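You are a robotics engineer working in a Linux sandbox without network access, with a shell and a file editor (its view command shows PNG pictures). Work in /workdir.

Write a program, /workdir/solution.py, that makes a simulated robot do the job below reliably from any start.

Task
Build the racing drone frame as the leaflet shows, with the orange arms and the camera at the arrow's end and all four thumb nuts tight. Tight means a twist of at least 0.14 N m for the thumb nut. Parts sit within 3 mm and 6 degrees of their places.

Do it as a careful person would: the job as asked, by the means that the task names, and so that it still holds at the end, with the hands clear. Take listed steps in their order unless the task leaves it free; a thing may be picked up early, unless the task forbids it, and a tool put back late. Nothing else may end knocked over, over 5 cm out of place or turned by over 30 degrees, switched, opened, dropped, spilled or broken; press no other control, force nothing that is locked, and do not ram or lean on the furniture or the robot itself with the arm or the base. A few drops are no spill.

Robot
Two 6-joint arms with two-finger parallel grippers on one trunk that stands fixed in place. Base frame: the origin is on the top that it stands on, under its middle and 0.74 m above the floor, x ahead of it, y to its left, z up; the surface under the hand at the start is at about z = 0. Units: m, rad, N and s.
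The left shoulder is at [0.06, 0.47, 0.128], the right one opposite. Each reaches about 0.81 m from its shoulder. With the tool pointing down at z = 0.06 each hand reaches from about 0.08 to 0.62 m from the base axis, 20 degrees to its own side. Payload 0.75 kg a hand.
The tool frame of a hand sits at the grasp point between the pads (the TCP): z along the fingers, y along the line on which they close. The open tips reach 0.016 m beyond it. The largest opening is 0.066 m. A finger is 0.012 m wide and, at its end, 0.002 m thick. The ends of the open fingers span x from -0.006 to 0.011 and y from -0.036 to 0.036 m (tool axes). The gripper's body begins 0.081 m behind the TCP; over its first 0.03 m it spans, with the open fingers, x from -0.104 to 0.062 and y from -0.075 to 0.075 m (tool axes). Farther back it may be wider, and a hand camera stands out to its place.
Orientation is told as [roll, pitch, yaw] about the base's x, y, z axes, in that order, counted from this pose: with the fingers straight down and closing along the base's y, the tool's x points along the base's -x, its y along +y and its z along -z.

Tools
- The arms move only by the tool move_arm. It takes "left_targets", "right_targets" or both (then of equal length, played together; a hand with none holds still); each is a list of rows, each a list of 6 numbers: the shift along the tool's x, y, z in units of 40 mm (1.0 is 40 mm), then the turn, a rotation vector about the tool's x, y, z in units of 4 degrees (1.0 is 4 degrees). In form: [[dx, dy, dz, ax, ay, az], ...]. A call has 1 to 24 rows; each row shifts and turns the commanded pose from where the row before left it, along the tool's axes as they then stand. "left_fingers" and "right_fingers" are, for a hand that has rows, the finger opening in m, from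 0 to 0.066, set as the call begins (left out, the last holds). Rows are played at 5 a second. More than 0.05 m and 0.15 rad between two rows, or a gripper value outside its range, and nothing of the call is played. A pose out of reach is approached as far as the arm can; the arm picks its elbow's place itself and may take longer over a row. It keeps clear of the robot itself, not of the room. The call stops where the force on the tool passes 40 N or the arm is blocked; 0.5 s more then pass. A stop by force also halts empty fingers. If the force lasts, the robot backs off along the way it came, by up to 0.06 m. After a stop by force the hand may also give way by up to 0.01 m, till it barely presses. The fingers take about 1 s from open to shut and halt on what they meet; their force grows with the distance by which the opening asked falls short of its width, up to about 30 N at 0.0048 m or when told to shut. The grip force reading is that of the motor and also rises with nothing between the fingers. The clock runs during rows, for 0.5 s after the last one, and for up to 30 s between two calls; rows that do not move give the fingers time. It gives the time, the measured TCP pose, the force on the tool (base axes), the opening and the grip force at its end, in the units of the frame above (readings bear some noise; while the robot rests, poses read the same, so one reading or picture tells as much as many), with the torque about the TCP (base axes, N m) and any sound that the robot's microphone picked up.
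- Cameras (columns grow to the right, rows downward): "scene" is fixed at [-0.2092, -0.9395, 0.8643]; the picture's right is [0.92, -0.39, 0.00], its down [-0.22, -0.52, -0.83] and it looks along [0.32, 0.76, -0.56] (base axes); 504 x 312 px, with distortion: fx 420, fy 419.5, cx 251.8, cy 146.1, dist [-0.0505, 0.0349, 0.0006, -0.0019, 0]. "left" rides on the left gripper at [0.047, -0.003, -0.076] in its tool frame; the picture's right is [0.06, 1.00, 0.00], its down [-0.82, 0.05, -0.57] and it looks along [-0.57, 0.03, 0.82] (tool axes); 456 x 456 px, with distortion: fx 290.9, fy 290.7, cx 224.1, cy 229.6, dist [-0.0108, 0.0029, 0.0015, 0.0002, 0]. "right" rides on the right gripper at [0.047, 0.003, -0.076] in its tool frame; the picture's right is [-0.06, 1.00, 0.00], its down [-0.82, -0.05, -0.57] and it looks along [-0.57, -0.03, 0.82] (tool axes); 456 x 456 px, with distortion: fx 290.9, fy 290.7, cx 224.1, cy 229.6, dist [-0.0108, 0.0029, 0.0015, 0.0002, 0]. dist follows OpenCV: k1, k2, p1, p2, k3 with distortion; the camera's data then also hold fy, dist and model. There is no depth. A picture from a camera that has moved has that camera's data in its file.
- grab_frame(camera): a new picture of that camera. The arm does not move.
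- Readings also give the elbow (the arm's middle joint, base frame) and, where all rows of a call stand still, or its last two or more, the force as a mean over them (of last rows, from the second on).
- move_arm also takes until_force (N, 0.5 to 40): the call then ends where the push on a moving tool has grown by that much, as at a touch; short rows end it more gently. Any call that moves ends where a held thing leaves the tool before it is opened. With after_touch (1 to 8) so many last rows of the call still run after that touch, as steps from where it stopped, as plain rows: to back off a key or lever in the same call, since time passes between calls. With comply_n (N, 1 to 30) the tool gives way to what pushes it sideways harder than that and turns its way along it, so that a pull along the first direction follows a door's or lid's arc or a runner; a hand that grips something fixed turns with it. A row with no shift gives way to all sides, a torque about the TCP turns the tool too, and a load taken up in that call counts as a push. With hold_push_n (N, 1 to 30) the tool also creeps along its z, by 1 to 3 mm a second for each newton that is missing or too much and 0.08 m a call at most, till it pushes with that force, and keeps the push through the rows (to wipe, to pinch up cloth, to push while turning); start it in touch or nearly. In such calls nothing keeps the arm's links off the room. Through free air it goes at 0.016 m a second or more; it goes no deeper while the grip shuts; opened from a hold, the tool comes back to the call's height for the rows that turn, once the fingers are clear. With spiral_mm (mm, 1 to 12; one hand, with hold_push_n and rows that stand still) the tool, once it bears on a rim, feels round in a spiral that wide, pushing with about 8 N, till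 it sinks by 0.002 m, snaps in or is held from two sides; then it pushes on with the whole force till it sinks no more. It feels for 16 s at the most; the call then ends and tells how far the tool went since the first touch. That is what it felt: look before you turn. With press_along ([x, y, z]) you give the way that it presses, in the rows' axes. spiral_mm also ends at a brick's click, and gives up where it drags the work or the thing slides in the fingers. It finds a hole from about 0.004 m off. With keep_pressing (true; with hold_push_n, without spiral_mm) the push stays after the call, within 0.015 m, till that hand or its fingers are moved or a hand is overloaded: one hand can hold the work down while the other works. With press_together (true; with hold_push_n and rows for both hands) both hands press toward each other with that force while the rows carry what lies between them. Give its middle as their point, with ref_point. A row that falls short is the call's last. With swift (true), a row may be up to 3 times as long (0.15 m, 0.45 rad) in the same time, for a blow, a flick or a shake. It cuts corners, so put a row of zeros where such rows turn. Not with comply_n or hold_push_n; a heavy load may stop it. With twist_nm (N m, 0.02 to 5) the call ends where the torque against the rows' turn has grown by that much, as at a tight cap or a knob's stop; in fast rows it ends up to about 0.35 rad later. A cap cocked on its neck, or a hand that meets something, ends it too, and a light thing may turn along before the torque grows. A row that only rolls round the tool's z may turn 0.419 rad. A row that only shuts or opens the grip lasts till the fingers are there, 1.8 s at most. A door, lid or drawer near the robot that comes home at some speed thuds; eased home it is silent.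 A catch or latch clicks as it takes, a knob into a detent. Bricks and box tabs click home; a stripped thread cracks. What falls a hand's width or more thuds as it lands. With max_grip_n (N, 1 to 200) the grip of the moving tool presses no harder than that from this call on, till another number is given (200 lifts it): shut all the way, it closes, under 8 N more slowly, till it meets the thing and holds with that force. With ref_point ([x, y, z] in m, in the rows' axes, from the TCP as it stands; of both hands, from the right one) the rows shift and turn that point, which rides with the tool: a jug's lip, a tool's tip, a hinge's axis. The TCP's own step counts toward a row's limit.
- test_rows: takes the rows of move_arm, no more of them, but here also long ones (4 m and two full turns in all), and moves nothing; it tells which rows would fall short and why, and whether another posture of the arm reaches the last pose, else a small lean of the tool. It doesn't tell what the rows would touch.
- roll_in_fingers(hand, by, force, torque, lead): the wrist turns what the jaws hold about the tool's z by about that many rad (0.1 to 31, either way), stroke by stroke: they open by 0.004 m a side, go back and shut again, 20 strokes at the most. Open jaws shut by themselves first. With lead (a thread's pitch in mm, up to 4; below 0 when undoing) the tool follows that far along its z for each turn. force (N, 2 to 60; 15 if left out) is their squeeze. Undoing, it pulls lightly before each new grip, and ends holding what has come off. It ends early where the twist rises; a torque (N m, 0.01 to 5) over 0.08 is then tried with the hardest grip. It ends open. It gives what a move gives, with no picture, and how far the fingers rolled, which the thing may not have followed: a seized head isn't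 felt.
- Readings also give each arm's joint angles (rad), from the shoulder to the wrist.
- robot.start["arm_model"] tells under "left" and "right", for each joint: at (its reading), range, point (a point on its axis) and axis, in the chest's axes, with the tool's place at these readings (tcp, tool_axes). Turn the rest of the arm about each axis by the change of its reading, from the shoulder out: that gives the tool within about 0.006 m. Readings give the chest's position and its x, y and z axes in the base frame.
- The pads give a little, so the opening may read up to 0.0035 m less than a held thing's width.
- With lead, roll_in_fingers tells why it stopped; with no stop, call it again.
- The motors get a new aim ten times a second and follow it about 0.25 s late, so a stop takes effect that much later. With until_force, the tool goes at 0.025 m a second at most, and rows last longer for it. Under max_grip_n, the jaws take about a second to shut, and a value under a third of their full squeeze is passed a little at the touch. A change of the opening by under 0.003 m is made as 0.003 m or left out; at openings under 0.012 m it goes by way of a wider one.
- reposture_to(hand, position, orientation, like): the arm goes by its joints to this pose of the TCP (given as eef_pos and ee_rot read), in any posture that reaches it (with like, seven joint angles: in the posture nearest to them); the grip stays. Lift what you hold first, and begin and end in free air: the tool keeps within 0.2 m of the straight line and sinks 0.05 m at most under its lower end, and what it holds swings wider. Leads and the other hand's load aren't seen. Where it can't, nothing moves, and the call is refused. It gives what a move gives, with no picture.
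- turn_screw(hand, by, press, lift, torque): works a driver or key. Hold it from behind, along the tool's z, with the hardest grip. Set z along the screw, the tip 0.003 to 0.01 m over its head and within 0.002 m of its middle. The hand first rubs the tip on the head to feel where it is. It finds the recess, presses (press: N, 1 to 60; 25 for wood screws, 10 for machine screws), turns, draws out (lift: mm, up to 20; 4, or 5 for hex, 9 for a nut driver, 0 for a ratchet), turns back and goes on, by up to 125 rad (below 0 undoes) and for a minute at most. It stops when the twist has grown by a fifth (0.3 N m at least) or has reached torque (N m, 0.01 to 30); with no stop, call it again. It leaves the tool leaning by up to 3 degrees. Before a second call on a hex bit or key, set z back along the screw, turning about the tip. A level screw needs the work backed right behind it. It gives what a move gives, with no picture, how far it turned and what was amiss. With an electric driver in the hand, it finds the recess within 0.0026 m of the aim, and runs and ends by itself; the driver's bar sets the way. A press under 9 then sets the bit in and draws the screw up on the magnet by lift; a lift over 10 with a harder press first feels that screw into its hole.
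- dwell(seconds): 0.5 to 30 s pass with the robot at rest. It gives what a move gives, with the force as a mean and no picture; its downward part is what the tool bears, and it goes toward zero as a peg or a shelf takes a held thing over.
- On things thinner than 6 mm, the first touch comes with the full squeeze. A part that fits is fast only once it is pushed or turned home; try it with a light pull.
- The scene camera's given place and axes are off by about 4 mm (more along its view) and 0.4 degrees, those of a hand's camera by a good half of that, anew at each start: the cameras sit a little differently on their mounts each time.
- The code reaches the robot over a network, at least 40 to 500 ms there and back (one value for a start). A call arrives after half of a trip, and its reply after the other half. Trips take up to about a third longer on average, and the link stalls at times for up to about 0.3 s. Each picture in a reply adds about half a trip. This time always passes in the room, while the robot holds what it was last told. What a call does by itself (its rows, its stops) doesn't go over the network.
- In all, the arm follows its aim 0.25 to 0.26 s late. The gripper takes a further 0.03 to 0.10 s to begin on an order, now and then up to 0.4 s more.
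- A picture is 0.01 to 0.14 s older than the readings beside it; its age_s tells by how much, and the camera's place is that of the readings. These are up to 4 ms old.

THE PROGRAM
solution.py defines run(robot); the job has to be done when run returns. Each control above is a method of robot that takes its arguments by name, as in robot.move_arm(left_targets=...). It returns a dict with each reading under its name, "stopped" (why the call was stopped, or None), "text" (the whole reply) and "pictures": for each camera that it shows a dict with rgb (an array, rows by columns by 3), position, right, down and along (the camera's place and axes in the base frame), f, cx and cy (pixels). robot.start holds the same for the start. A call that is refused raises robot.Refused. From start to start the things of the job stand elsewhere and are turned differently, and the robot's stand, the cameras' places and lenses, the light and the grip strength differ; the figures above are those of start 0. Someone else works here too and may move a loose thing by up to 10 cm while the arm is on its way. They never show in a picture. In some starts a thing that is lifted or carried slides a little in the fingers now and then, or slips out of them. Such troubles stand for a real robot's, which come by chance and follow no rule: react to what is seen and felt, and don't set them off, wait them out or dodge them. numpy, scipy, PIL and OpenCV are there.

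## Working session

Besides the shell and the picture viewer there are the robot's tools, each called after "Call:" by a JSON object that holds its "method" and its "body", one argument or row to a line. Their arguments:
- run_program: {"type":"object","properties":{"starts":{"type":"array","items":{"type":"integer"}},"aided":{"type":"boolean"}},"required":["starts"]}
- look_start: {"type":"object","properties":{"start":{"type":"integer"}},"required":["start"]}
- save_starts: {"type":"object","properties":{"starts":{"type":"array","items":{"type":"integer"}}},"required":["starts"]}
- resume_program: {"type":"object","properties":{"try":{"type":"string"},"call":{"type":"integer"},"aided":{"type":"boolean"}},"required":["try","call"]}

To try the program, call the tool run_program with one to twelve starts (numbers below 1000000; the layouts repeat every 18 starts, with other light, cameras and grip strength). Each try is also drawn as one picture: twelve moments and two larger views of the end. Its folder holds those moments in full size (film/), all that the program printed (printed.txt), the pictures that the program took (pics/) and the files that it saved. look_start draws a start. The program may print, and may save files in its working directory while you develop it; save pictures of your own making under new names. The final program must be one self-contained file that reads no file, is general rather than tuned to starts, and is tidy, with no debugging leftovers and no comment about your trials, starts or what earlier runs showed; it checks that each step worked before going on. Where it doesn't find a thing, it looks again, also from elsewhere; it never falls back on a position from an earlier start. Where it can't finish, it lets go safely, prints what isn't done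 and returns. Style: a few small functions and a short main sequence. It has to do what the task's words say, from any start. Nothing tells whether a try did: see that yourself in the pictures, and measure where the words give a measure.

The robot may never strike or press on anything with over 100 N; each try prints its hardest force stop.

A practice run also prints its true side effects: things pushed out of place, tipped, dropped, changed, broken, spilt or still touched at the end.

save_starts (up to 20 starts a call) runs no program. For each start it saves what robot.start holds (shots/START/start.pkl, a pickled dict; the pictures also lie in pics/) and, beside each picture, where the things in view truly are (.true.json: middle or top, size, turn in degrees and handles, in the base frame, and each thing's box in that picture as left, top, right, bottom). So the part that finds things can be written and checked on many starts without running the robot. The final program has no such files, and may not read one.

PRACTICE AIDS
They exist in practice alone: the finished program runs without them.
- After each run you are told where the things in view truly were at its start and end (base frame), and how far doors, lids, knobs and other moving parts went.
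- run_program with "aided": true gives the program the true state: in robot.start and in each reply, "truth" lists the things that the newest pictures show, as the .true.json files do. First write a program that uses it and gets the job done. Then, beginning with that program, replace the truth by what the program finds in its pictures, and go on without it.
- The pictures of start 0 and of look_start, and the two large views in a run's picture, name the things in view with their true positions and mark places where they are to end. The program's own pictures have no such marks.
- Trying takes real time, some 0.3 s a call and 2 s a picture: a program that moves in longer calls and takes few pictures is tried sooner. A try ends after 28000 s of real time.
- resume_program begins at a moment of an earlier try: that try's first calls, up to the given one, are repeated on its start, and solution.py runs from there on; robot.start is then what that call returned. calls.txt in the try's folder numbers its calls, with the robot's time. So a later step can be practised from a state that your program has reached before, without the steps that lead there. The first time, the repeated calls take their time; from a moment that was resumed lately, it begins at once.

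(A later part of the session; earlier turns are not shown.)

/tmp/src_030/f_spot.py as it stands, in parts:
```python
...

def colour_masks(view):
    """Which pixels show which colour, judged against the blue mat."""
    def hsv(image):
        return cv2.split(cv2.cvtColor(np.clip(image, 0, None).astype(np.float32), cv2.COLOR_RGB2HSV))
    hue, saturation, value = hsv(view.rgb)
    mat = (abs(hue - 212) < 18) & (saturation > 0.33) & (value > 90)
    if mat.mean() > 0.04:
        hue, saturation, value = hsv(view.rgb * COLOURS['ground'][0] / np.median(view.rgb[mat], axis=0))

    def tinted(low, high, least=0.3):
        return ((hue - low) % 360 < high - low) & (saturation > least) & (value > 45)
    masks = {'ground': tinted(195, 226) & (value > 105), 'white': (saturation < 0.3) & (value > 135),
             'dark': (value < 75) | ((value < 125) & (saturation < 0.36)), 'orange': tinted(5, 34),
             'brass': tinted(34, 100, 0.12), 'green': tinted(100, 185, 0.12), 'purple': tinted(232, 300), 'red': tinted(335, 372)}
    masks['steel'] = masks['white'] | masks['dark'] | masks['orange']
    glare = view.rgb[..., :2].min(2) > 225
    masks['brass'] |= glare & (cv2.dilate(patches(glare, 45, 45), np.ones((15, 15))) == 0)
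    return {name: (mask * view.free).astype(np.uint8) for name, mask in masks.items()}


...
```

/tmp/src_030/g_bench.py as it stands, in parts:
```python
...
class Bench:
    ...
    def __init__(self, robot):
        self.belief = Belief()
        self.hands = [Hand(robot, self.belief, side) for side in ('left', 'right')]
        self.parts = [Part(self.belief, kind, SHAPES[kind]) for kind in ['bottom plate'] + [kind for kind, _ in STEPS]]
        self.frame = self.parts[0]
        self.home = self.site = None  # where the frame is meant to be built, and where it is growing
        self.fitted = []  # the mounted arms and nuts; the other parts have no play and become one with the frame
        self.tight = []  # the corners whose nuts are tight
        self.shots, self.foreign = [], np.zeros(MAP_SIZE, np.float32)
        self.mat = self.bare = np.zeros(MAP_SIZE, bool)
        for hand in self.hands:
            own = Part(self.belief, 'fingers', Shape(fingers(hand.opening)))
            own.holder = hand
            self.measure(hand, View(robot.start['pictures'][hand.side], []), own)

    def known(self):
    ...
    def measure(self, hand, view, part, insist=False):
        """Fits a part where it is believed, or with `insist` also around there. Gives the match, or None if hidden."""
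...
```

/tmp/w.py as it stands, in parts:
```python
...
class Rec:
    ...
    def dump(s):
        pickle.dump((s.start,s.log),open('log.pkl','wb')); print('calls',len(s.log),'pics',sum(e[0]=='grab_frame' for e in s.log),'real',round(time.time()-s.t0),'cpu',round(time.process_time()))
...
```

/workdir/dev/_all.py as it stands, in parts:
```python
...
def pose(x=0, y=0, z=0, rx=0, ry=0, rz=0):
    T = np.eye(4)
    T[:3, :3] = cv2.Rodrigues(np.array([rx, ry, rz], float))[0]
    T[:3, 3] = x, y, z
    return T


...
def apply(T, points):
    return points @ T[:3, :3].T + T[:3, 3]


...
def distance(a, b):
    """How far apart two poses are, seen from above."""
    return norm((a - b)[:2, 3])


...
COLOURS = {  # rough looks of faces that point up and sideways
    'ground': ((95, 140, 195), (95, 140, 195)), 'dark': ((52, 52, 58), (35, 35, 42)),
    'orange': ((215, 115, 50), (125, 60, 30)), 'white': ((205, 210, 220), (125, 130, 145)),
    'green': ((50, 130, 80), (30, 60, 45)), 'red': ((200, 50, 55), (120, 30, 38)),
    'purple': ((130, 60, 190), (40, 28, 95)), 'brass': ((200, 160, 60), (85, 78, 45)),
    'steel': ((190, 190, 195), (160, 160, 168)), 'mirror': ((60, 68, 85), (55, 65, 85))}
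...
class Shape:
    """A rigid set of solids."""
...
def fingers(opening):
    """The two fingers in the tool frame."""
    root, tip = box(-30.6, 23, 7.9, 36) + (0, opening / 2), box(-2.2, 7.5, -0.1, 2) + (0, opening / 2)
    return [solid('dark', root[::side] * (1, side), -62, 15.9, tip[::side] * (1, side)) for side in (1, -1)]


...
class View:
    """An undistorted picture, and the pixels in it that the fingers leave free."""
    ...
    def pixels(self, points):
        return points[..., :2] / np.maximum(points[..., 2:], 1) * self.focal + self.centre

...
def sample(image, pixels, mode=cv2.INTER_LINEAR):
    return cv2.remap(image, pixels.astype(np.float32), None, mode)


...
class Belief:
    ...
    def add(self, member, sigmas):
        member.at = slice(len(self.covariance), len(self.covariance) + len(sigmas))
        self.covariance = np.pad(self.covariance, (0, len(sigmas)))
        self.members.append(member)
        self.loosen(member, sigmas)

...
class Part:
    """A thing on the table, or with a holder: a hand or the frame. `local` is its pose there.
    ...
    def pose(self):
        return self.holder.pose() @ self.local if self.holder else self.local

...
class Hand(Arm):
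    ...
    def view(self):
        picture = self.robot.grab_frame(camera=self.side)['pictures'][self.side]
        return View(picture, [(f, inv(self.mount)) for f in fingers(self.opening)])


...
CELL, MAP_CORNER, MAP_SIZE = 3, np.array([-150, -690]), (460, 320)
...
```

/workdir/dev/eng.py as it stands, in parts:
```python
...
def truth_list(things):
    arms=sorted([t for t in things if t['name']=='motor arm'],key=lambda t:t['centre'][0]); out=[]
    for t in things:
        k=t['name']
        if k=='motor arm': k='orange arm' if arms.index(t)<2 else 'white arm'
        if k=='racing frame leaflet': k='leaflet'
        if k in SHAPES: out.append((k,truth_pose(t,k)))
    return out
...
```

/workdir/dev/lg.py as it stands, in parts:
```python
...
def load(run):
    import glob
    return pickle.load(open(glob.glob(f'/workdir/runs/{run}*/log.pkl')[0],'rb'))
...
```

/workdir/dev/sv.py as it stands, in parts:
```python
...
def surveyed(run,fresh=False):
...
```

View /workdir/dev/m.png

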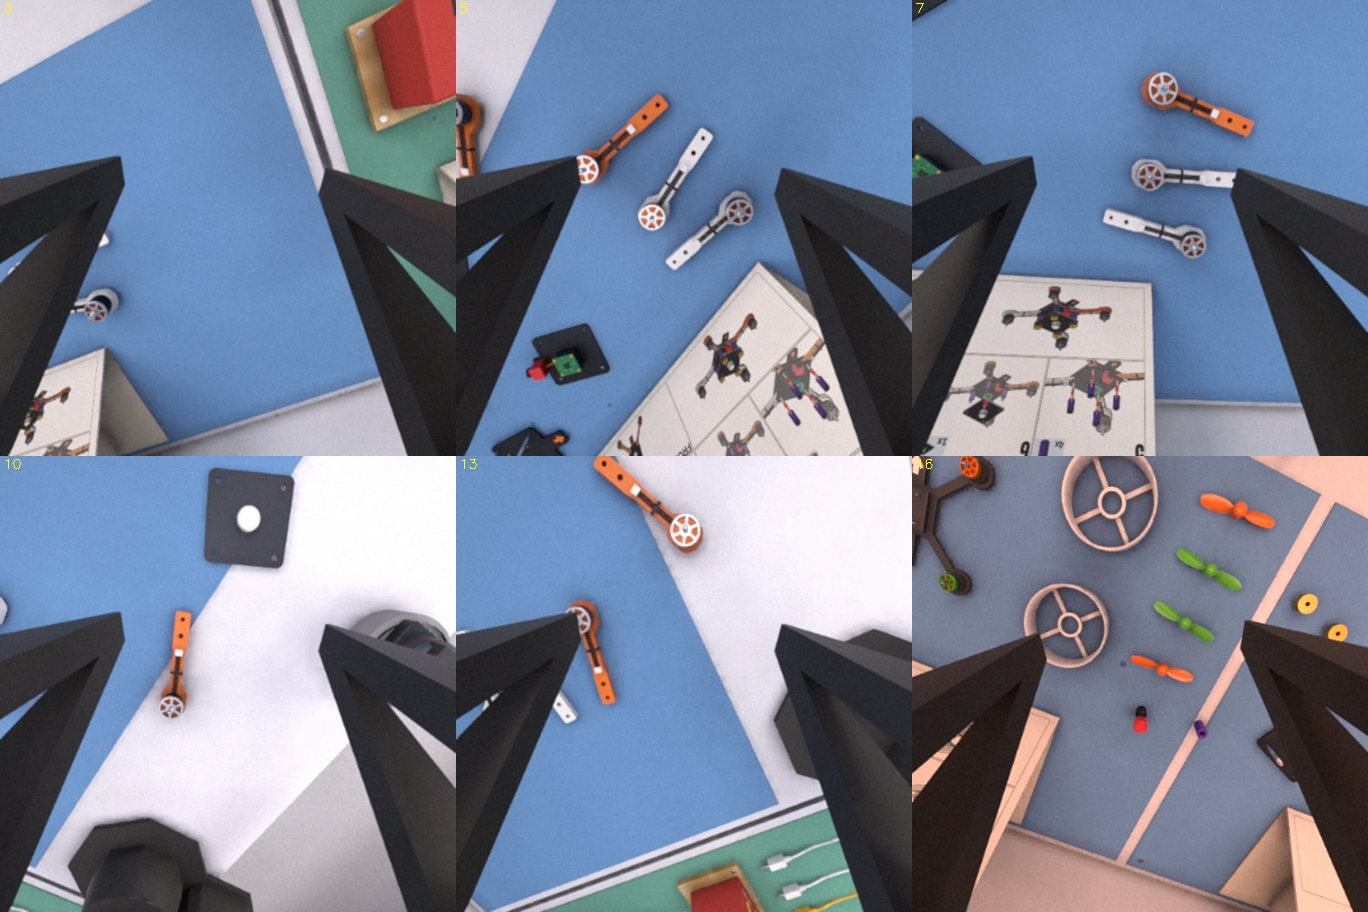

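```bash
cd /workdir; cat src/b_vision.py; grep -n "COLOURS" -A6 src/a_shapes.py | head -30; sed -n 1,23p dev/eng.py | cut -c1-200
```

```text
# ---------------------------------------------------------------------------------- pictures

class View:
    """An undistorted picture, and the pixels in it that the fingers leave free."""

    def __init__(self, picture, fingers):
        self.focal = np.array([picture['f'], picture['fy']])
        self.centre = np.array([picture['cx'], picture['cy']])
        K = np.r_[np.c_[np.diag(self.focal), self.centre], [(0, 0, 1)]]
        size = picture['rgb'].shape[1::-1]
        maps = cv2.initUndistortRectifyMap(K, np.array(picture['dist'], float), None, K, size, cv2.CV_32F)
        rgb = cv2.remap(picture['rgb'].astype(np.float32), *maps, cv2.INTER_CUBIC, borderMode=cv2.BORDER_REPLICATE)
        self.rgb = cv2.GaussianBlur(rgb, (0, 0), 0.7)
        self.free = np.pad(np.ones(np.subtract(size[::-1], 8), np.uint8), 4)
        self.free *= 1 - self.silhouette(fingers, 7)

    def silhouette(self, solids, rim):
        """The pixels that (solid, pose in the camera) pairs cover, with a rim around them."""
        mask = np.zeros_like(self.free)
        for s, Z in solids:
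            corners = apply(Z, np.r_[s.low, s.high])
            if corners[:, 2].min() > 1:
                hull = cv2.convexHull(self.pixels(corners).round().astype(np.int32))
                cv2.fillConvexPoly(mask, hull, 1)
                cv2.polylines(mask, [hull], True, 1, rim)
        return mask

    def pixels(self, points):
        return points[..., :2] / np.maximum(points[..., 2:], 1) * self.focal + self.centre

    def rays(self, pixels):
        return unit(np.c_[(pixels - self.centre) / self.focal, np.ones(len(pixels))])

    def shows(self, pixels):
        return sample(self.free, pixels[None], cv2.INTER_NEAREST)[0] > 0

    def jacobian(self, Z, points, direction):
        """How far the points of a part at pose Z move along an image direction, per twist of the part."""
        seen = apply(Z, points)
        across = direction * self.focal / seen[:, 2:]
        pull = np.c_[across, -(across * seen[:, :2]).sum(1) / seen[:, 2]] @ Z[:3, :3]
        return np.c_[pull, np.cross(points, pull)]


def sample(image, pixels, mode=cv2.INTER_LINEAR):
    return cv2.remap(image, pixels.astype(np.float32), None, mode)


def render(scene, rays, up):
    """Distance and expected colour along camera rays; the scene lists (shape, pose in the camera)."""
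    depth, colour = np.full(len(rays), np.inf), np.tile(np.array(COLOURS['ground'][0], float), (len(rays), 1))
    for shape, Z in scene:
        found, index, normal = shape.cast(inv(Z)[:3, 3], rays @ Z[:3, :3])
        hit = found < depth
        top, side = np.array([COLOURS[s.colour] for s in shape.solids], float)[index[hit]].transpose(1, 0, 2)
        shade = side + (top - side) * np.clip(normal[hit] @ (up @ Z[:3, :3]), 0, 1)[:, None]
        colour[hit] = shade * np.where(normal[hit].any(1), 1, 0.4)[:, None]
        depth[hit] = found[hit]
    return depth, colour


Outline = namedtuple('Outline', 'points normals contrast outward weights')


def outline(view, shape, Z, others, up):
    """The edge points of a part that should show, with their image normals and colour steps."""
    edges = shape.edges
    to_eye = inv(Z)[:3, 3] - edges[:, :3]
    front, other_front = ((to_eye * edges[:, k:k + 3]).sum(1) > 0 for k in (6, 9))
    edges = edges[(front != other_front) | (front & (edges[:, 13] > 0))]
    edges = edges[view.shows(view.pixels(apply(Z, edges[:, :3])))]
    seen = apply(Z, edges[:, :3])
    pixels = view.pixels(seen)
    along = view.pixels(apply(Z, edges[:, :3] + edges[:, 3:6] * edges[:, 12:13])) - pixels
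    normals = unit(along)[:, ::-1] * (1, -1)
    depth, colour = render([(shape, Z)] + others, view.rays(np.r_[pixels + normals, pixels - normals]), up)
    contrast = np.subtract(*np.split(colour, 2))
    unhidden = (abs(depth.reshape(2, -1) - norm(seen, axis=1)) < 4 + 10 * abs(edges[:, 5])).any(0)
    shown = unhidden & (norm(contrast, axis=1) > 55)
    weights = np.minimum(norm(along, axis=1) / 5, 1)
    outward = np.tanh(np.subtract(*np.split(np.minimum(depth, 9000), 2)) / 3)
    return Outline(*(column[shown] for column in (edges[:, :3], normals, contrast, outward, weights)))


def telling(edges):
    """Whether an outline has enough edges across every direction to pin a part down."""
    return np.linalg.eigvalsh(edges.normals.T * edges.weights @ edges.normals)[0] > 2.5


def strength(steps, contrast):
    """The size of colour steps. Glare changes colours, so only steps opposite to the expected count nothing."""
    return 0.4 * np.sqrt(np.einsum('...c,...c', steps, steps)) + 0.6 * np.einsum('...c,...c', steps, unit(contrast))


def edge_score(view, edges, pixels, reach):
    """For several sets of pixels: how much of the outline has its colour step there."""
    step = sample(view.rgb, pixels + reach * edges.normals) - sample(view.rgb, pixels - reach * edges.normals)
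    match = strength(step, edges.contrast.astype(np.float32)) / norm(edges.contrast, axis=1)
    return (np.clip(match, -0.2, 0.7) * sample(view.free, pixels, cv2.INTER_NEAREST)) @ edges.weights / edges.weights.sum()


def search(view, edges, Z, spread):
    """The pose near Z, within the covariance `spread`, at which the outline fits best."""
    edges = Outline(*(column[::len(edges.points) // 120 + 1] for column in edges))
    pixels = view.pixels(apply(Z, edges.points))
    motion = np.stack([view.jacobian(Z, edges.points, axis) for axis in np.eye(2)], axis=1)
    root = np.linalg.cholesky(spread + 1e-10 * np.eye(6))
    blur = np.sqrt(((motion @ root) ** 2).sum(2).mean())
    random, best, scale = np.random.default_rng(0), np.zeros((1, 6)), 1.3
    while blur * scale > 1.5:
        guesses = best[random.integers(len(best), size=1500)] + scale * random.normal(size=(1500, 6))
        scores = edge_score(view, edges, pixels + np.tensordot(guesses @ root.T, motion, (1, 2)),
                            np.clip(blur * scale / 3, 1.5, 5))
        best = guesses[np.argsort(0.002 * (guesses ** 2).sum(1) - scores)[:12]]
        scale *= 0.4
    return Z @ pose(*root @ best[0])


def edge_offsets(view, edges, Z, reach):
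    """How far along its normal each edge lies from the model's, and how clearly it shows (0 to 1)."""
    steps = np.arange(-reach - 1, reach + 1.01, 0.25)
    lines = view.pixels(apply(Z, edges.points))[:, None] + steps[:, None] * edges.normals[:, None]
    profile = sample(view.rgb, lines, cv2.INTER_CUBIC)
    rise = strength(profile[:, 6:] - profile[:, :-6], edges.contrast[:, None])
    before, middle, after, steps = rise[:, :-2], rise[:, 1:-1], rise[:, 2:], steps[4:-4]
    peaks = np.where((middle >= before) & (middle > after), middle * np.exp(-(steps / reach) ** 2), 0)
    best = np.arange(len(peaks)), peaks.argmax(1)
    bend = np.minimum((before - 2 * middle + after)[best], -1e-6)
    clear = np.clip(peaks[best] / (3 + 0.05 * norm(edges.contrast, axis=1)) - 0.4, 0, 1)
    return steps[best[1]] + np.clip(0.125 * (before - after)[best] / bend, -0.2, 0.2), clear


Fit = namedtuple('Fit', 'pose information pull match')


def fit(view, shape, Z, spread, others, up):
    """Fits a part near the pose Z. Gives None where too little of it is in sight."""
    edges = outline(view, shape, Z, others, up)
    if not telling(edges):
        return None
    start, Z = Z, search(view, edges, Z, spread)
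    prior = np.diag(np.r_[np.zeros(6), 16, 6])  # two more unknowns: how far bright areas and the part itself swell
    prior[:6, :6] = inv(4 * spread + np.diag([0.1] * 3 + [1e-5] * 3))
    for stage, reach in enumerate((4, 3, 2.5, 2, 2)):
        if stage in (0, 2):
            edges = outline(view, shape, Z, others, up)
            if not telling(edges):
                return None
        offsets, clear = edge_offsets(view, edges, Z, reach)
        J = np.c_[view.jacobian(Z, edges.points, edges.normals), np.sign(edges.contrast.sum(1)), edges.outward]
        step = np.zeros(8)
        for scale in (reach / 2, reach / 3, reach / 4):
            weights = 4 * edges.weights * clear / (1 + ((offsets - J @ step) / scale) ** 2)
            A, b = J.T @ (J * weights[:, None]), J.T @ (weights * offsets)
            step = np.linalg.solve(A + prior, b - prior @ np.r_[twist(inv(start) @ Z), 0, 0])
        Z = Z @ pose(*step[:6])
    match = edges.weights @ (clear * (np.abs(offsets - J @ step) < 1.1)) / edges.weights.sum()
    swell, b = A[:6, 6:] @ inv((A + prior)[6:, 6:]), b - A[:, :6] @ step[:6]
    return Fit(Z, A[:6, :6] - swell @ A[6:, :6], b[:6] - swell @ b[6:], match)
69:COLOURS = {  # rough looks of faces that point up and sideways
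70-    'ground': ((95, 140, 195), (95, 140, 195)), 'dark': ((52, 52, 58), (35, 35, 42)),
71-    'orange': ((215, 115, 50), (125, 60, 30)), 'white': ((205, 210, 220), (125, 130, 145)),
72-    'green': ((50, 130, 80), (30, 60, 45)), 'red': ((200, 50, 55), (120, 30, 38)),
73-    'purple': ((130, 60, 190), (40, 28, 95)), 'brass': ((200, 160, 60), (85, 78, 45)),
74-    'steel': ((190, 190, 195), (160, 160, 168)), 'mirror': ((60, 68, 85), (55, 65, 85))}
75:COLOURS['wire'] = COLOURS['dark']
76-
77-Solid = namedtuple('Solid', 'colour low high holes')
78-
79-
80-def solid(colour, outline, z0, z1, top=None, holes=()):
81-    """A convex frustum between two anticlockwise outlines, with upright holes (x, y, radius)."""
import glob,pickle,json,time,sys
_src=''.join(open(f).read() for f in sorted(glob.glob('/workdir/src/[a-z]_*.py')))
open('/workdir/dev/_all.py','w').write(_src)
exec(compile(_src,'/workdir/dev/_all.py','exec'))
from lg import sheet,load
np.set_printoptions(precision=3,suppress=True,linewidth=170)
def overlay(view,items,up,sc=2,crop=False):
    im=cv2.resize(np.clip(view.rgb,0,255).astype(np.uint8),None,fx=sc,fy=sc,interpolation=cv2.INTER_CUBIC); U=[]
    for i,(shape,Z) in enumerate(items):
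        e=outline(view,shape,Z,items[:i]+items[i+1:],up)
        if not len(e.points): continue
        off,cl=edge_offsets(view,e,Z,2); u=view.pixels(apply(Z,e.points)); U.append(u)
        for p,o,c in zip(u,off,cl): cv2.circle(im,tuple((((p+.5)*sc-.5)*16).astype(int)),12,(0,255,0) if c>.4 and abs(o)<0.9 else (255,0,0),-1,cv2.LINE_AA,4)
    if crop and U:
        lo=np.clip(U[0].min(0)-10,0,456).astype(int)*sc; hi=np.clip(U[0].max(0)+10,0,456).astype(int)*sc; im=im[lo[1]:hi[1],lo[0]:hi[0]]
    return im
def truth_pose(t,kind):
    x,y=np.array(t['centre'][:2])*1e3; a=np.radians(t['yaw'])
    if kind=='bottom plate': return pose(x,y,rz=a-pi/2)@pose(-16)
    if kind=='camera deck': return pose(x,y,rz=a-pi/2)@pose(-9)
    if kind.endswith('arm'): return pose(x,y,rz=a)@pose(-34,0,1)@pose(ry=-0.03)
    if kind=='leaflet': return pose(x,y,rz=a+pi/2)
    return pose(x,y,rz=a)
```

```bash
cd /workdir; df -h . | tail -1; du -sh runs; ls runs | wc -l; ls runs/030_start160/pics | head -12; ls runs/030_start160/pics | wc -l; cat runs/030_start160/pics/000_right.json | cut -c1-700; ls shots | tr '\n' ' '; cat dev/lg.py | head -20 | cut -c1-200
```

```text
/dev/vda        252G   17G   65G  21% /
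16G	runs
106
000_left.json
000_left.png
000_right.json
000_right.png
000_scene.json
000_scene.png
003_left.json
003_left.png
006_left.json
006_left.png
009_left.json
009_left.png
68
{"position": [0.2759, -0.3808, 0.3608], "right": [0.0585, 0.9982, -0.0046], "down": [0.8206, -0.0454, 0.5696], "along": [0.5684, -0.0371, -0.8218], "f": 290.9, "cx": 224.1, "cy": 229.6, "fy": 290.7, "dist": [-0.0108, 0.0029, 0.0015, 0.0002, 0], "model": "radial", "age_s": 0.048}
0 1 10 11 12 13 14 15 16 17 2 3 4 5 6 7 8 9 import pickle,sys,numpy as np,cv2
sys.path.insert(0,'/workdir/dev')
from kin import *
np.set_printoptions(precision=4,suppress=True,linewidth=160)
def load(run):
    import glob
    return pickle.load(open(glob.glob(f'/workdir/runs/{run}*/log.pkl')[0],'rb'))
def sheet(ims,out='/workdir/dev/m.png',cols=3,sc=1.0,names=None):
    o=[]
    for i,im in enumerate(ims):
        im=np.ascontiguousarray(im[...,::-1]) if im.ndim==3 else cv2.cvtColor(im,cv2.COLOR_GRAY2BGR)
        im=cv2.resize(im,None,fx=sc,fy=sc,interpolation=cv2.INTER_CUBIC if sc>1 else cv2.INTER_AREA)
        cv2.putText(im,str(names[i] if names else i),(3,12),0,0.45,(0,255,255),1); o.append(im)
    h=max(i.shape[0] for i in o); w=max(i.shape[1] for i in o)
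    o=[cv2.copyMakeBorder(i,0,h-i.shape[0],0,w-i.shape[1],0) for i in o]
    while len(o)%cols: o.append(np.zeros_like(o[0]))
    cv2.imwrite(out,np.vstack([np.hstack(o[i:i+cols]) for i in range(0,len(o),cols)]))
```

Call:
{"method": "save_starts", "body": {
  "starts": [1000,1001,1002,1003,1004,1005,1006,1007,1008,1009,1010,1011,1012,1013,1014,1015,1016,1017,1018,1019]
}}

```text
shots/1000: start.pkl, pics/000_scene.true.json, pics/000_right.true.json, pics/000_left.true.json
shots/1001: start.pkl, pics/000_scene.true.json, pics/000_right.true.json, pics/000_left.true.json
shots/1002: start.pkl, pics/000_scene.true.json, pics/000_right.true.json, pics/000_left.true.json
shots/1003: start.pkl, pics/000_scene.true.json, pics/000_right.true.json, pics/000_left.true.json
shots/1004: start.pkl, pics/000_scene.true.json, pics/000_right.true.json, pics/000_left.true.json
shots/1005: start.pkl, pics/000_scene.true.json, pics/000_right.true.json, pics/000_left.true.json
shots/1006: start.pkl, pics/000_scene.true.json, pics/000_right.true.json, pics/000_left.true.json
shots/1007: start.pkl, pics/000_scene.true.json, pics/000_right.true.json, pics/000_left.true.json
shots/1008: start.pkl, pics/000_scene.true.json, pics/000_right.true.json, pics/000_left.true.json
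shots/1009: start.pkl, pics/000_scene.true.json, pics/000_right.true.json, pics/000_left.true.json
shots/1010: start.pkl, pics/000_scene.true.json, pics/000_right.true.json, pics/000_left.true.json
shots/1011: start.pkl, pics/000_scene.true.json, pics/000_right.true.json, pics/000_left.true.json
shots/1012: start.pkl, pics/000_scene.true.json, pics/000_right.true.json, pics/000_left.true.json
shots/1013: start.pkl, pics/000_scene.true.json, pics/000_right.true.json, pics/000_left.true.json
shots/1014: start.pkl, pics/000_scene.true.json, pics/000_right.true.json, pics/000_left.true.json
shots/1015: start.pkl, pics/000_scene.true.json, pics/000_right.true.json, pics/000_left.true.json
shots/1016: start.pkl, pics/000_scene.true.json, pics/000_right.true.json, pics/000_left.true.json
shots/1017: start.pkl, pics/000_scene.true.json, pics/000_right.true.json, pics/000_left.true.json
shots/1018: start.pkl, pics/000_scene.true.json, pics/000_right.true.json, pics/000_left.true.json
shots/1019: start.pkl, pics/000_scene.true.json, pics/000_right.true.json, pics/000_left.true.json
```

```bash
cd /workdir; export OMP_NUM_THREADS=1 OPENBLAS_NUM_THREADS=1; cat > dev/wb.py <<'E'
# mat colour per camera and start, from the pixels that geometry puts on the mat
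from eng import *
from PIL import Image
import os
def pic(js):
    p=json.load(open(js)); p['rgb']=np.array(Image.open(js[:-5]+'.png').convert('RGB')); return p
def matcol(p):
    v=View(p,[]); C=pose(*1000*np.array(p['position'])); C[:3,:3]=np.c_[p['right'],p['down'],p['along']]
    P=np.mgrid[280:450:6,-400:400:6,0:1].reshape(3,-1).T
    u=v.pixels(apply(inv(C),P)); ok=(u>5).all(1)&(u<450).all(1)
    if ok.sum()<500: return None
    c=sample(v.rgb,u[ok][None])[0]; c=c[c.max(1)>80]; r=np.log(c[:,2]/np.maximum(c[:,0],1)); c=c[(r>np.percentile(r,50))&(r<np.percentile(r,90))]
    return np.median(c,0)
if __name__=='__main__':
    rows=[]; seen=set()
    for d in sorted(glob.glob('/workdir/runs/*'))[::-1]+sorted(glob.glob('/workdir/shots/*')):
        n=d.split('start')[-1].split('/')[-1]
        if n in seen: continue
        seen.add(n)
        for side in ('left','right'):
            F=sorted(glob.glob(f'{d}/pics/*_{side}.json'))[:5]; C=[c for c in (matcol(pic(f)) for f in F) if c is not None]
            if C: rows.append((n,side,np.array(C)))
    pickle.dump(rows,open('/tmp/wb.pkl','wb'))
    print(len(rows))
    def d(r):
        m=np.median(r[2],0); h,s,v=cv2.cvtColor(m[None,None].astype(np.float32),cv2.COLOR_RGB2HSV)[0,0]
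        return '%s %s %s h%.0f s%.2f  spread b/r %.2f  v %.0f-%.0f'%(r[0],r[1],m.round(),h,s,np.ptp(np.log(r[2][:,2]/r[2][:,0])),r[2][:,2].min(),r[2][:,2].max())
    for name,key in (('b/r',lambda m:m[2]/m[0]),('g',lambda m:m[1]**2/m[0]/m[2]),('v',lambda m:m.sum())):
        S=sorted(rows,key=lambda r:key(np.median(r[2],0))); print(name)
        for r in S[:5]+S[len(S)//2:][:1]+S[-4:]: print('   ',d(r))
E
python dev/wb.py
```

```text
203
b/r
    160 right [124. 131. 153.] h225 s0.19  spread b/r 0.01  v 144-172
    128 right [113. 141. 175.] h212 s0.36  spread b/r 0.00  v 175-175
    145 right [114. 151. 192.] h211 s0.41  spread b/r 0.02  v 189-215
    128 left [110. 148. 192.] h213 s0.42  spread b/r 0.00  v 192-192
    122 left [ 95. 136. 169.] h207 s0.44  spread b/r 0.01  v 157-187
    158 left [107. 157. 220.] h213 s0.51  spread b/r 0.02  v 186-232
    1010 left [ 89. 130. 189.] h215 s0.53  spread b/r 0.00  v 189-189
    1003 left [ 91. 136. 199.] h215 s0.54  spread b/r 0.00  v 199-199
    1008 right [ 78. 119. 180.] h216 s0.56  spread b/r 0.00  v 180-180
    152 left [ 94. 151. 219.] h213 s0.57  spread b/r 0.04  v 191-230
g
    160 right [124. 131. 153.] h225 s0.19  spread b/r 0.01  v 144-172
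    161 left [105. 143. 197.] h215 s0.47  spread b/r 0.02  v 179-215
    162 left [117. 166. 236.] h215 s0.50  spread b/r 0.03  v 206-237
    133 right [ 89. 129. 189.] h216 s0.53  spread b/r 0.02  v 180-237
    140 left [100. 142. 202.] h215 s0.51  spread b/r 0.01  v 194-210
    2 right [ 92. 135. 187.] h213 s0.51  spread b/r 0.00  v 187-187
    11 left [ 94. 134. 174.] h210 s0.46  spread b/r 0.00  v 174-174
    1016 left [ 79. 115. 152.] h210 s0.48  spread b/r 0.00  v 152-152
    13 left [ 85. 130. 176.] h211 s0.52  spread b/r 0.00  v 176-176
    122 left [ 95. 136. 169.] h207 s0.44  spread b/r 0.01  v 157-187
v
    133 left [ 71. 107. 154.] h214 s0.54  spread b/r 0.01  v 145-167
    136 left [ 71. 109. 154.] h213 s0.54  spread b/r 0.02  v 145-176
    110 left [ 76. 112. 151.] h211 s0.49  spread b/r 0.00  v 151-151
    119 left [ 78. 113. 160.] h214 s0.51  spread b/r 0.02  v 139-174
    139 right [ 77. 112. 162.] h215 s0.52  spread b/r 0.04  v 144-198
    140 left [100. 142. 202.] h215 s0.51  spread b/r 0.01  v 194-210
    1010 right [111. 159. 224.] h215 s0.51  spread b/r 0.00  v 224-224
    1013 left [109. 159. 229.] h215 s0.52  spread b/r 0.00  v 229-229
    1001 left [117. 165. 222.] h213 s0.47  spread b/r 0.00  v 222-222
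    149 left [136. 190. 254.] h213 s0.46  spread b/r 0.12  v 236-255/workdir/dev/wb.py:12: RuntimeWarning: invalid value encountered in log
  c=sample(v.rgb,u[ok][None])[0]; c=c[c.max(1)>80]; r=np.log(c[:,2]/np.maximum(c[:,0],1)); c=c[(r>np.percentile(r,50))&(r<np.percentile(r,90))]
numpy/_core/fromnumeric.py:3860: RuntimeWarning: Mean of empty slice.
  return _methods._mean(a, axis=axis, dtype=dtype,
numpy/_core/_methods.py:136: RuntimeWarning: invalid value encountered in divide
  ret = um.true_divide(
```

```bash
cd /workdir; export OMP_NUM_THREADS=1 OPENBLAS_NUM_THREADS=1; python - <<'E'
def sub(f,a,b,n=1):
    s=open('src/'+f).read(); assert s.count(a)==n,(f,a,s.count(a)); open('src/'+f,'w').write(s.replace(a,b))
sub('f_spot.py','''def colour_masks(view):
    """Which pixels show which colour, judged against the blue mat."""
    def hsv(image):
        return cv2.split(cv2.cvtColor(np.clip(image, 0, None).astype(np.float32), cv2.COLOR_RGB2HSV))
    hue, saturation, value = hsv(view.rgb)
    mat = (abs(hue - 212) < 18) & (saturation > 0.33) & (value > 90)
    if mat.mean() > 0.04:
        hue, saturation, value = hsv(view.rgb * COLOURS['ground'][0] / np.median(view.rgb[mat], axis=0))
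''','''def mat_colour(view):
    """How the mat looks to a camera, whatever its colour cast: it is the bluest wide area."""
    blocks = cv2.resize(view.rgb, (60, 60), interpolation=cv2.INTER_AREA).reshape(-1, 3)
    lit = blocks[blocks.sum(1) > 0.45 * np.percentile(blocks.sum(1), 80)]
    return np.median(lit[np.argsort(lit[:, 0] / lit[:, 2])[:400]], axis=0)


def colour_masks(view, usual_mat):
    """Which pixels show which colour, judged against the blue mat."""
    def balanced(mat):
        image = np.clip(view.rgb * COLOURS['ground'][0] / mat, 0, None)
        return cv2.split(cv2.cvtColor(image.astype(np.float32), cv2.COLOR_RGB2HSV))
    hue, saturation, value = balanced(usual_mat)
    on_mat = (abs(hue - 212) < 18) & (saturation > 0.33) & (value > 90)
    if on_mat.mean() > 0.04:
        hue, saturation, value = balanced(np.median(view.rgb[on_mat], axis=0))
''')
sub('g_bench.py','''            own = Part(self.belief, 'fingers', Shape(fingers(hand.opening)))
            own.holder = hand
            self.measure(hand, View(robot.start['pictures'][hand.side], []), own)
''','''            view, own = View(robot.start['pictures'][hand.side], []), Part(self.belief, 'fingers', Shape(fingers(hand.opening)))
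            own.holder, self.mat_colours[hand] = hand, mat_colour(view)
            self.measure(hand, view, own)
''')
sub('g_bench.py','''        self.mat = self.bare = np.zeros(MAP_SIZE, bool)
''','''        self.mat = self.bare = np.zeros(MAP_SIZE, bool)
        self.mat_colours = {}
''')
sub('g_bench.py','colour_masks(view)','colour_masks(view, self.mat_colours[hand])')
E
grep -n "colour_masks" dev/*.py | grep -v _all | cut -c1-120
cat > dev/wb2.py <<'E'
from wb import *
import warnings; warnings.simplefilter('ignore')
rows=pickle.load(open('/tmp/wb.pkl','rb')); out=[]
for n,side,C in rows:
    d=(sorted(glob.glob(f'/workdir/runs/*_start{n}'))+[f'/workdir/shots/{n}'])[-2:][0]
    f=f'{d}/pics/000_{side}.json'
    if not os.path.exists(f): continue
    m=mat_colour(View(pic(f),[])); t=np.median(C,0); r=np.log(m/t)
    if np.isfinite(r).all(): out.append((np.ptp(r),r.mean(),n,side,m.round(),t.round()))
print(len(out))
for o in sorted(out,key=lambda o:-o[0])[:5]+sorted(out,key=lambda o:-abs(o[1]))[:4]: print('%.2f %.2f'%o[:2],*o[2:])
E
cd dev; python wb2.py
```

```text
dev/t10.py:10:        v=h.view(); C=h.camera(); m=colour_masks(v); items=[]
dev/t11.py:12:            m=colour_masks(v); g=probes(SHAPES[k],HANDLING[k].rests[0]); s=[(sc,X) for sc,X in sightings(v
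dev/t8.py:14:        h=H[k['camera']]; v=h.view(rep['pictures'][h.side]); m=colour_masks(v); C=h.camera()
200
0.04 -0.22 7 left [ 78. 111. 155.] [ 99. 140. 189.]
0.04 -0.09 108 left [100. 143. 193.] [113. 156. 209.]
0.04 -0.16 0 left [ 77. 111. 153.] [ 92. 130. 176.]
0.03 -0.22 107 left [ 67. 112. 170.] [ 85. 140. 207.]
0.03 -0.20 150 left [ 88. 127. 177.] [110. 155. 214.]
0.03 -0.25 161 right [ 73. 111. 163.] [ 96. 144. 206.]
0.03 -0.24 102 right [ 78. 117. 164.] [101. 148. 206.]
0.04 -0.22 7 left [ 78. 111. 155.] [ 99. 140. 189.]
0.03 -0.22 107 left [ 67. 112. 170.] [ 85. 140. 207.]
```

Call:
{"method": "save_starts", "body": {
  "starts": [1020,1021,1022,1023,1024,1025,1026,1027,1028,1029,1030,1031,1032,1033,1034,1035,1036,1037,1038,1039]
}}

```text
shots/1020: start.pkl, pics/000_scene.true.json, pics/000_right.true.json, pics/000_left.true.json
shots/1021: start.pkl, pics/000_scene.true.json, pics/000_right.true.json, pics/000_left.true.json
shots/1022: start.pkl, pics/000_scene.true.json, pics/000_right.true.json, pics/000_left.true.json
shots/1023: start.pkl, pics/000_scene.true.json, pics/000_right.true.json, pics/000_left.true.json
shots/1024: start.pkl, pics/000_scene.true.json, pics/000_right.true.json, pics/000_left.true.json
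shots/1025: start.pkl, pics/000_scene.true.json, pics/000_right.true.json, pics/000_left.true.json
shots/1026: start.pkl, pics/000_scene.true.json, pics/000_right.true.json, pics/000_left.true.json
shots/1027: start.pkl, pics/000_scene.true.json, pics/000_right.true.json, pics/000_left.true.json
shots/1028: start.pkl, pics/000_scene.true.json, pics/000_right.true.json, pics/000_left.true.json
shots/1029: start.pkl, pics/000_scene.true.json, pics/000_right.true.json, pics/000_left.true.json
shots/1030: start.pkl, pics/000_scene.true.json, pics/000_right.true.json, pics/000_left.true.json
shots/1031: start.pkl, pics/000_scene.true.json, pics/000_right.true.json, pics/000_left.true.json
shots/1032: start.pkl, pics/000_scene.true.json, pics/000_right.true.json, pics/000_left.true.json
shots/1033: start.pkl, pics/000_scene.true.json, pics/000_right.true.json, pics/000_left.true.json
shots/1034: start.pkl, pics/000_scene.true.json, pics/000_right.true.json, pics/000_left.true.json
shots/1035: start.pkl, pics/000_scene.true.json, pics/000_right.true.json, pics/000_left.true.json
shots/1036: start.pkl, pics/000_scene.true.json, pics/000_right.true.json, pics/000_left.true.json
shots/1037: start.pkl, pics/000_scene.true.json, pics/000_right.true.json, pics/000_left.true.json
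shots/1038: start.pkl, pics/000_scene.true.json, pics/000_right.true.json, pics/000_left.true.json
shots/1039: start.pkl, pics/000_scene.true.json, pics/000_right.true.json, pics/000_left.true.json
```

Call:
{"method": "save_starts", "body": {
  "starts": [1040,1041,1042,1043,1044,1045,1046,1047,1048,1049,1050,1051,1052,1053,1054,1055,1056,1057,1058,1059]
}}

```text
shots/1040: start.pkl, pics/000_scene.true.json, pics/000_right.true.json, pics/000_left.true.json
shots/1041: start.pkl, pics/000_scene.true.json, pics/000_right.true.json, pics/000_left.true.json
shots/1042: start.pkl, pics/000_scene.true.json, pics/000_right.true.json, pics/000_left.true.json
shots/1043: start.pkl, pics/000_scene.true.json, pics/000_right.true.json, pics/000_left.true.json
shots/1044: start.pkl, pics/000_scene.true.json, pics/000_right.true.json, pics/000_left.true.json
shots/1045: start.pkl, pics/000_scene.true.json, pics/000_right.true.json, pics/000_left.true.json
shots/1046: start.pkl, pics/000_scene.true.json, pics/000_right.true.json, pics/000_left.true.json
shots/1047: start.pkl, pics/000_scene.true.json, pics/000_right.true.json, pics/000_left.true.json
shots/1048: start.pkl, pics/000_scene.true.json, pics/000_right.true.json, pics/000_left.true.json
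shots/1049: start.pkl, pics/000_scene.true.json, pics/000_right.true.json, pics/000_left.true.json
shots/1050: start.pkl, pics/000_scene.true.json, pics/000_right.true.json, pics/000_left.true.json
shots/1051: start.pkl, pics/000_scene.true.json, pics/000_right.true.json, pics/000_left.true.json
shots/1052: start.pkl, pics/000_scene.true.json, pics/000_right.true.json, pics/000_left.true.json
shots/1053: start.pkl, pics/000_scene.true.json, pics/000_right.true.json, pics/000_left.true.json
shots/1054: start.pkl, pics/000_scene.true.json, pics/000_right.true.json, pics/000_left.true.json
shots/1055: start.pkl, pics/000_scene.true.json, pics/000_right.true.json, pics/000_left.true.json
shots/1056: start.pkl, pics/000_scene.true.json, pics/000_right.true.json, pics/000_left.true.json
shots/1057: start.pkl, pics/000_scene.true.json, pics/000_right.true.json, pics/000_left.true.json
shots/1058: start.pkl, pics/000_scene.true.json, pics/000_right.true.json, pics/000_left.true.json
shots/1059: start.pkl, pics/000_scene.true.json, pics/000_right.true.json, pics/000_left.true.json
```

Call:
{"method": "save_starts", "body": {
  "starts": [1060,1061,1062,1063,1064,1065,1066,1067,1068,1069,1070,1071,1072,1073,1074,1075,1076,1077,1078,1079]
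}}

```text
shots/1060: start.pkl, pics/000_scene.true.json, pics/000_right.true.json, pics/000_left.true.json
shots/1061: start.pkl, pics/000_scene.true.json, pics/000_right.true.json, pics/000_left.true.json
shots/1062: start.pkl, pics/000_scene.true.json, pics/000_right.true.json, pics/000_left.true.json
shots/1063: start.pkl, pics/000_scene.true.json, pics/000_right.true.json, pics/000_left.true.json
shots/1064: start.pkl, pics/000_scene.true.json, pics/000_right.true.json, pics/000_left.true.json
shots/1065: start.pkl, pics/000_scene.true.json, pics/000_right.true.json, pics/000_left.true.json
shots/1066: start.pkl, pics/000_scene.true.json, pics/000_right.true.json, pics/000_left.true.json
shots/1067: start.pkl, pics/000_scene.true.json, pics/000_right.true.json, pics/000_left.true.json
shots/1068: start.pkl, pics/000_scene.true.json, pics/000_right.true.json, pics/000_left.true.json
shots/1069: start.pkl, pics/000_scene.true.json, pics/000_right.true.json, pics/000_left.true.json
shots/1070: start.pkl, pics/000_scene.true.json, pics/000_right.true.json, pics/000_left.true.json
shots/1071: start.pkl, pics/000_scene.true.json, pics/000_right.true.json, pics/000_left.true.json
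shots/1072: start.pkl, pics/000_scene.true.json, pics/000_right.true.json, pics/000_left.true.json
shots/1073: start.pkl, pics/000_scene.true.json, pics/000_right.true.json, pics/000_left.true.json
shots/1074: start.pkl, pics/000_scene.true.json, pics/000_right.true.json, pics/000_left.true.json
shots/1075: start.pkl, pics/000_scene.true.json, pics/000_right.true.json, pics/000_left.true.json
shots/1076: start.pkl, pics/000_scene.true.json, pics/000_right.true.json, pics/000_left.true.json
shots/1077: start.pkl, pics/000_scene.true.json, pics/000_right.true.json, pics/000_left.true.json
shots/1078: start.pkl, pics/000_scene.true.json, pics/000_right.true.json, pics/000_left.true.json
shots/1079: start.pkl, pics/000_scene.true.json, pics/000_right.true.json, pics/000_left.true.json
```

Call:
{"method": "save_starts", "body": {
  "starts": [1080,1081,1082,1083,1084,1085,1086,1087,1088,1089,1090,1091,1092,1093,1094,1095,1096,1097,1098,1099]
}}

```text
shots/1080: start.pkl, pics/000_scene.true.json, pics/000_right.true.json, pics/000_left.true.json
shots/1081: start.pkl, pics/000_scene.true.json, pics/000_right.true.json, pics/000_left.true.json
shots/1082: start.pkl, pics/000_scene.true.json, pics/000_right.true.json, pics/000_left.true.json
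shots/1083: start.pkl, pics/000_scene.true.json, pics/000_right.true.json, pics/000_left.true.json
shots/1084: start.pkl, pics/000_scene.true.json, pics/000_right.true.json, pics/000_left.true.json
shots/1085: start.pkl, pics/000_scene.true.json, pics/000_right.true.json, pics/000_left.true.json
shots/1086: start.pkl, pics/000_scene.true.json, pics/000_right.true.json, pics/000_left.true.json
shots/1087: start.pkl, pics/000_scene.true.json, pics/000_right.true.json, pics/000_left.true.json
shots/1088: start.pkl, pics/000_scene.true.json, pics/000_right.true.json, pics/000_left.true.json
shots/1089: start.pkl, pics/000_scene.true.json, pics/000_right.true.json, pics/000_left.true.json
shots/1090: start.pkl, pics/000_scene.true.json, pics/000_right.true.json, pics/000_left.true.json
shots/1091: start.pkl, pics/000_scene.true.json, pics/000_right.true.json, pics/000_left.true.json
shots/1092: start.pkl, pics/000_scene.true.json, pics/000_right.true.json, pics/000_left.true.json
shots/1093: start.pkl, pics/000_scene.true.json, pics/000_right.true.json, pics/000_left.true.json
shots/1094: start.pkl, pics/000_scene.true.json, pics/000_right.true.json, pics/000_left.true.json
shots/1095: start.pkl, pics/000_scene.true.json, pics/000_right.true.json, pics/000_left.true.json
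shots/1096: start.pkl, pics/000_scene.true.json, pics/000_right.true.json, pics/000_left.true.json
shots/1097: start.pkl, pics/000_scene.true.json, pics/000_right.true.json, pics/000_left.true.json
shots/1098: start.pkl, pics/000_scene.true.json, pics/000_right.true.json, pics/000_left.true.json
shots/1099: start.pkl, pics/000_scene.true.json, pics/000_right.true.json, pics/000_left.true.json
```

Call:
{"method": "save_starts", "body": {
  "starts": [1100,1101,1102,1103,1104,1105,1106,1107,1108,1109,1110,1111,1112,1113,1114,1115,1116,1117,1118,1119]
}}

```text
shots/1100: start.pkl, pics/000_scene.true.json, pics/000_right.true.json, pics/000_left.true.json
shots/1101: start.pkl, pics/000_scene.true.json, pics/000_right.true.json, pics/000_left.true.json
shots/1102: start.pkl, pics/000_scene.true.json, pics/000_right.true.json, pics/000_left.true.json
shots/1103: start.pkl, pics/000_scene.true.json, pics/000_right.true.json, pics/000_left.true.json
shots/1104: start.pkl, pics/000_scene.true.json, pics/000_right.true.json, pics/000_left.true.json
shots/1105: start.pkl, pics/000_scene.true.json, pics/000_right.true.json, pics/000_left.true.json
shots/1106: start.pkl, pics/000_scene.true.json, pics/000_right.true.json, pics/000_left.true.json
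shots/1107: start.pkl, pics/000_scene.true.json, pics/000_right.true.json, pics/000_left.true.json
shots/1108: start.pkl, pics/000_scene.true.json, pics/000_right.true.json, pics/000_left.true.json
shots/1109: start.pkl, pics/000_scene.true.json, pics/000_right.true.json, pics/000_left.true.json
shots/1110: start.pkl, pics/000_scene.true.json, pics/000_right.true.json, pics/000_left.true.json
shots/1111: start.pkl, pics/000_scene.true.json, pics/000_right.true.json, pics/000_left.true.json
shots/1112: start.pkl, pics/000_scene.true.json, pics/000_right.true.json, pics/000_left.true.json
shots/1113: start.pkl, pics/000_scene.true.json, pics/000_right.true.json, pics/000_left.true.json
shots/1114: start.pkl, pics/000_scene.true.json, pics/000_right.true.json, pics/000_left.true.json
shots/1115: start.pkl, pics/000_scene.true.json, pics/000_right.true.json, pics/000_left.true.json
shots/1116: start.pkl, pics/000_scene.true.json, pics/000_right.true.json, pics/000_left.true.json
shots/1117: start.pkl, pics/000_scene.true.json, pics/000_right.true.json, pics/000_left.true.json
shots/1118: start.pkl, pics/000_scene.true.json, pics/000_right.true.json, pics/000_left.true.json
shots/1119: start.pkl, pics/000_scene.true.json, pics/000_right.true.json, pics/000_left.true.json
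```

```bash
cd /workdir/dev; export OMP_NUM_THREADS=1 OPENBLAS_NUM_THREADS=1; cat > wb3.py <<'E'
from wb import *
rows=[]; seen=set()
for d in sorted(glob.glob('/workdir/runs/*'))[::-1]+sorted(glob.glob('/workdir/shots/*')):
    n=int(d.split('start')[-1].split('/')[-1])
    if n in seen or not os.path.exists(d+'/pics/000_left.json'): continue
    seen.add(n)
    for side in ('left','right'):
        p=pic(f'{d}/pics/000_{side}.json'); v=View(p,[]); m=mat_colour(v); im=p['rgb'].astype(np.float32)
        sm=cv2.GaussianBlur(im,(0,0),3); on=cv2.erode((np.abs(np.log((sm+1)/m)-np.log((sm+1)/m).mean(2,keepdims=True)).max(2)<.05).astype(np.uint8),np.ones((9,9)))>0
        noise=1.48*np.median(np.abs((im-sm)[on]))/m.mean()*100
        g=im.mean(2); G=lambda s:np.hypot(*np.gradient(cv2.GaussianBlur(g,(0,0),s))); a,b=G(0.5),G(2.5); top=b>np.percentile(b,99.3)
        sharp=np.percentile(cv2.dilate(a,np.ones((3,3)))[top]/b[top],50)
        rows.append((n,side[0],m,np.log(m[2]/m[0]),np.log(m[1]**2/m[0]/m[2]),m.mean(),noise,sharp,(im.max(2)>253).mean()))
pickle.dump(rows,open('/tmp/wb3.pkl','wb')); print(len(rows))
for i,name in enumerate('b/r green bright noise sharp clipped'.split(),3):
    S=sorted(rows,key=lambda r:r[i]); f=lambda r:'%d%s:%.2f'%(r[0],r[1],r[i])
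    print(name,*map(f,S[:7]),'| med %.2f |'%S[len(S)//2][i],*map(f,S[-7:]))
E
python wb3.py
```

```text
410
b/r 160r:0.22 128r:0.45 1107l:0.48 1099r:0.49 1060r:0.52 145r:0.54 1002r:0.55 | med 0.69 | 166l:0.86 144l:0.86 152l:0.87 1102r:0.88 1025r:0.88 1026l:0.89 107l:0.92
green 160r:-0.09 161l:-0.03 1100r:-0.02 1079r:-0.02 1100l:-0.02 133r:-0.02 1008l:-0.01 | med 0.05 | 152l:0.11 153r:0.11 124r:0.11 124l:0.11 122l:0.12 120l:0.12 11r:0.13
bright 119l:97.88 133l:97.91 115r:100.07 1106l:100.30 1012l:100.41 139r:100.67 136l:101.19 | med 130.36 | 1013l:163.07 16r:163.92 145l:166.01 108r:169.96 1026l:171.22 1109r:176.64 149l:186.17
noise 108r:0.52 149l:0.52 1001l:0.53 1086r:0.54 16r:0.54 154l:0.54 126l:0.55 | med 1.05 | 0l:2.21 1039l:2.23 110l:2.24 1118l:2.27 1007r:2.31 1047r:2.34 112l:2.50
sharp 102l:2.19 1060l:2.24 1031l:2.29 100r:2.29 1115r:2.30 1103l:2.32 1071l:2.33 | med 3.10 | 1075l:3.96 1085l:3.97 1004r:4.00 1039l:4.01 136r:4.03 1093l:4.05 1014l:4.06
clipped 175l:0.00 166l:0.00 162r:0.00 161r:0.00 159l:0.00 157l:0.00 153r:0.00 | med 0.00 | 4r:0.11 1055r:0.11 1013l:0.21 108r:0.22 1109r:0.38 1026l:0.42 149l:0.53
```

```bash
cd /workdir/dev; export OMP_NUM_THREADS=1 OPENBLAS_NUM_THREADS=1; cat > sc.py <<'E'
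# survey under made-up colour casts: sc.py RUN...
from sv import *
import sv,copy,functools
_load=functools.lru_cache(1)(load)
def cast(p,g): return dict(p,rgb=np.clip(p['rgb']*np.array(g),0,255).astype(np.uint8))
for run in sys.argv[1:]:
    st,L=_load(run); truth={}
    for t in (t for e in L[:27] for t in e[2].get('truth',[])): truth[tuple(t['centre'])]=t
    for g in ((1,1,1),) if '160' in run else ((1,1,1),(1.35,.95,.75),(.75,1,1.25),(1,1.2,1),(1.1,.85,1.1),(.65,.65,.65),(1.3,1.3,1.3)):
        def ld(run):
            s=dict(st,pictures={k:cast(p,g) for k,p in st['pictures'].items()})
            return s,[(n,k,dict(r,pictures={c:cast(p,g) for c,p in r['pictures'].items()}) if n=='grab_frame' else r) for n,k,r in L[:30]]
        sv.load=ld; b=surveyed(run); left=list(b.parts); out=[]
        for k,T in truth_list(list(truth.values())):
            c=[p for p in left if p.kind==k and p.quality and distance(p.pose(),T)<12]
            if c: left.remove(min(c,key=lambda p:distance(p.pose(),T)))
            else: out.append(('missed',k,T[:2,3].round().tolist()))
        print(run,g,out,[(p.kind,p.pose()[:2,3].round().tolist(),round(float(p.quality),2)) for p in left],'minq %.2f'%min(p.quality for p in b.parts),'mat',b.mat.sum(),'foreign',(b.foreign>0).sum(),flush=True)
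E
(python sc.py 030_start160 030_start161 > /tmp/s1.txt 2>&1 &); python sc.py 030_start162 > /tmp/s2.txt 2>&1; sleep 25; cat /tmp/s1.txt /tmp/s2.txt | cut -c1-260
```

```text
Still running in the background as job /tmp/bash_jobs.1000/c35b8a7fbf73 (pid 12389).
```

```bash
cat /tmp/s1.txt /tmp/s2.txt | cut -c1-260; top -bn1 | head -12 | tail -6
```

```text
030_start160 (1, 1, 1) [] [] minq 0.89 mat 61066 foreign 56470
030_start161 (1, 1, 1) [] [] minq 0.84 mat 61579 foreign 55115
030_start161 (1.35, 0.95, 0.75) [] [] minq 0.84 mat 63879 foreign 55502
030_start161 (0.75, 1, 1.25) [] [] minq 0.90 mat 61468 foreign 55361
030_start161 (1, 1.2, 1) [] [] minq 0.84 mat 61518 foreign 55320
030_start161 (1.1, 0.85, 1.1) [] [] minq 0.89 mat 61469 foreign 55385
030_start162 (1, 1, 1) [] [] minq 0.87 mat 63752 foreign 55944
030_start162 (1.35, 0.95, 0.75) [] [] minq 0.82 mat 63768 foreign 56077
030_start162 (0.75, 1, 1.25) [('missed', 'white arm', [396.0, 287.0])] [('white arm', [0.0, 0.0], 0.0)] minq 0.00 mat 64048 foreign 55473
030_start162 (1, 1.2, 1) [] [] minq 0.87 mat 63720 foreign 55969
030_start162 (1.1, 0.85, 1.1) [] [] minq 0.86 mat 63608 foreign 55866
  PID USER      PR  NI    VIRT    RES    SHR S  %CPU  %MEM     TIME+ COMMAND
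12394 agent     20   0  739364 365732  51108 R 100.2   9.0   8:48.42 python3.13
12393 agent     20   0  729424 356356  51432 R  95.4   8.7   8:53.44 python3.13
12415 agent     20   0    8484   5592   3336 R   4.8   0.1   0:00.01 top
    1 root      10 -10   67960  14792  10052 S   0.0   0.4   7:07.09 process_a+
    2 root      20   0       0      0      0 S   0.0   0.0   0:00.02 kthreadd
```

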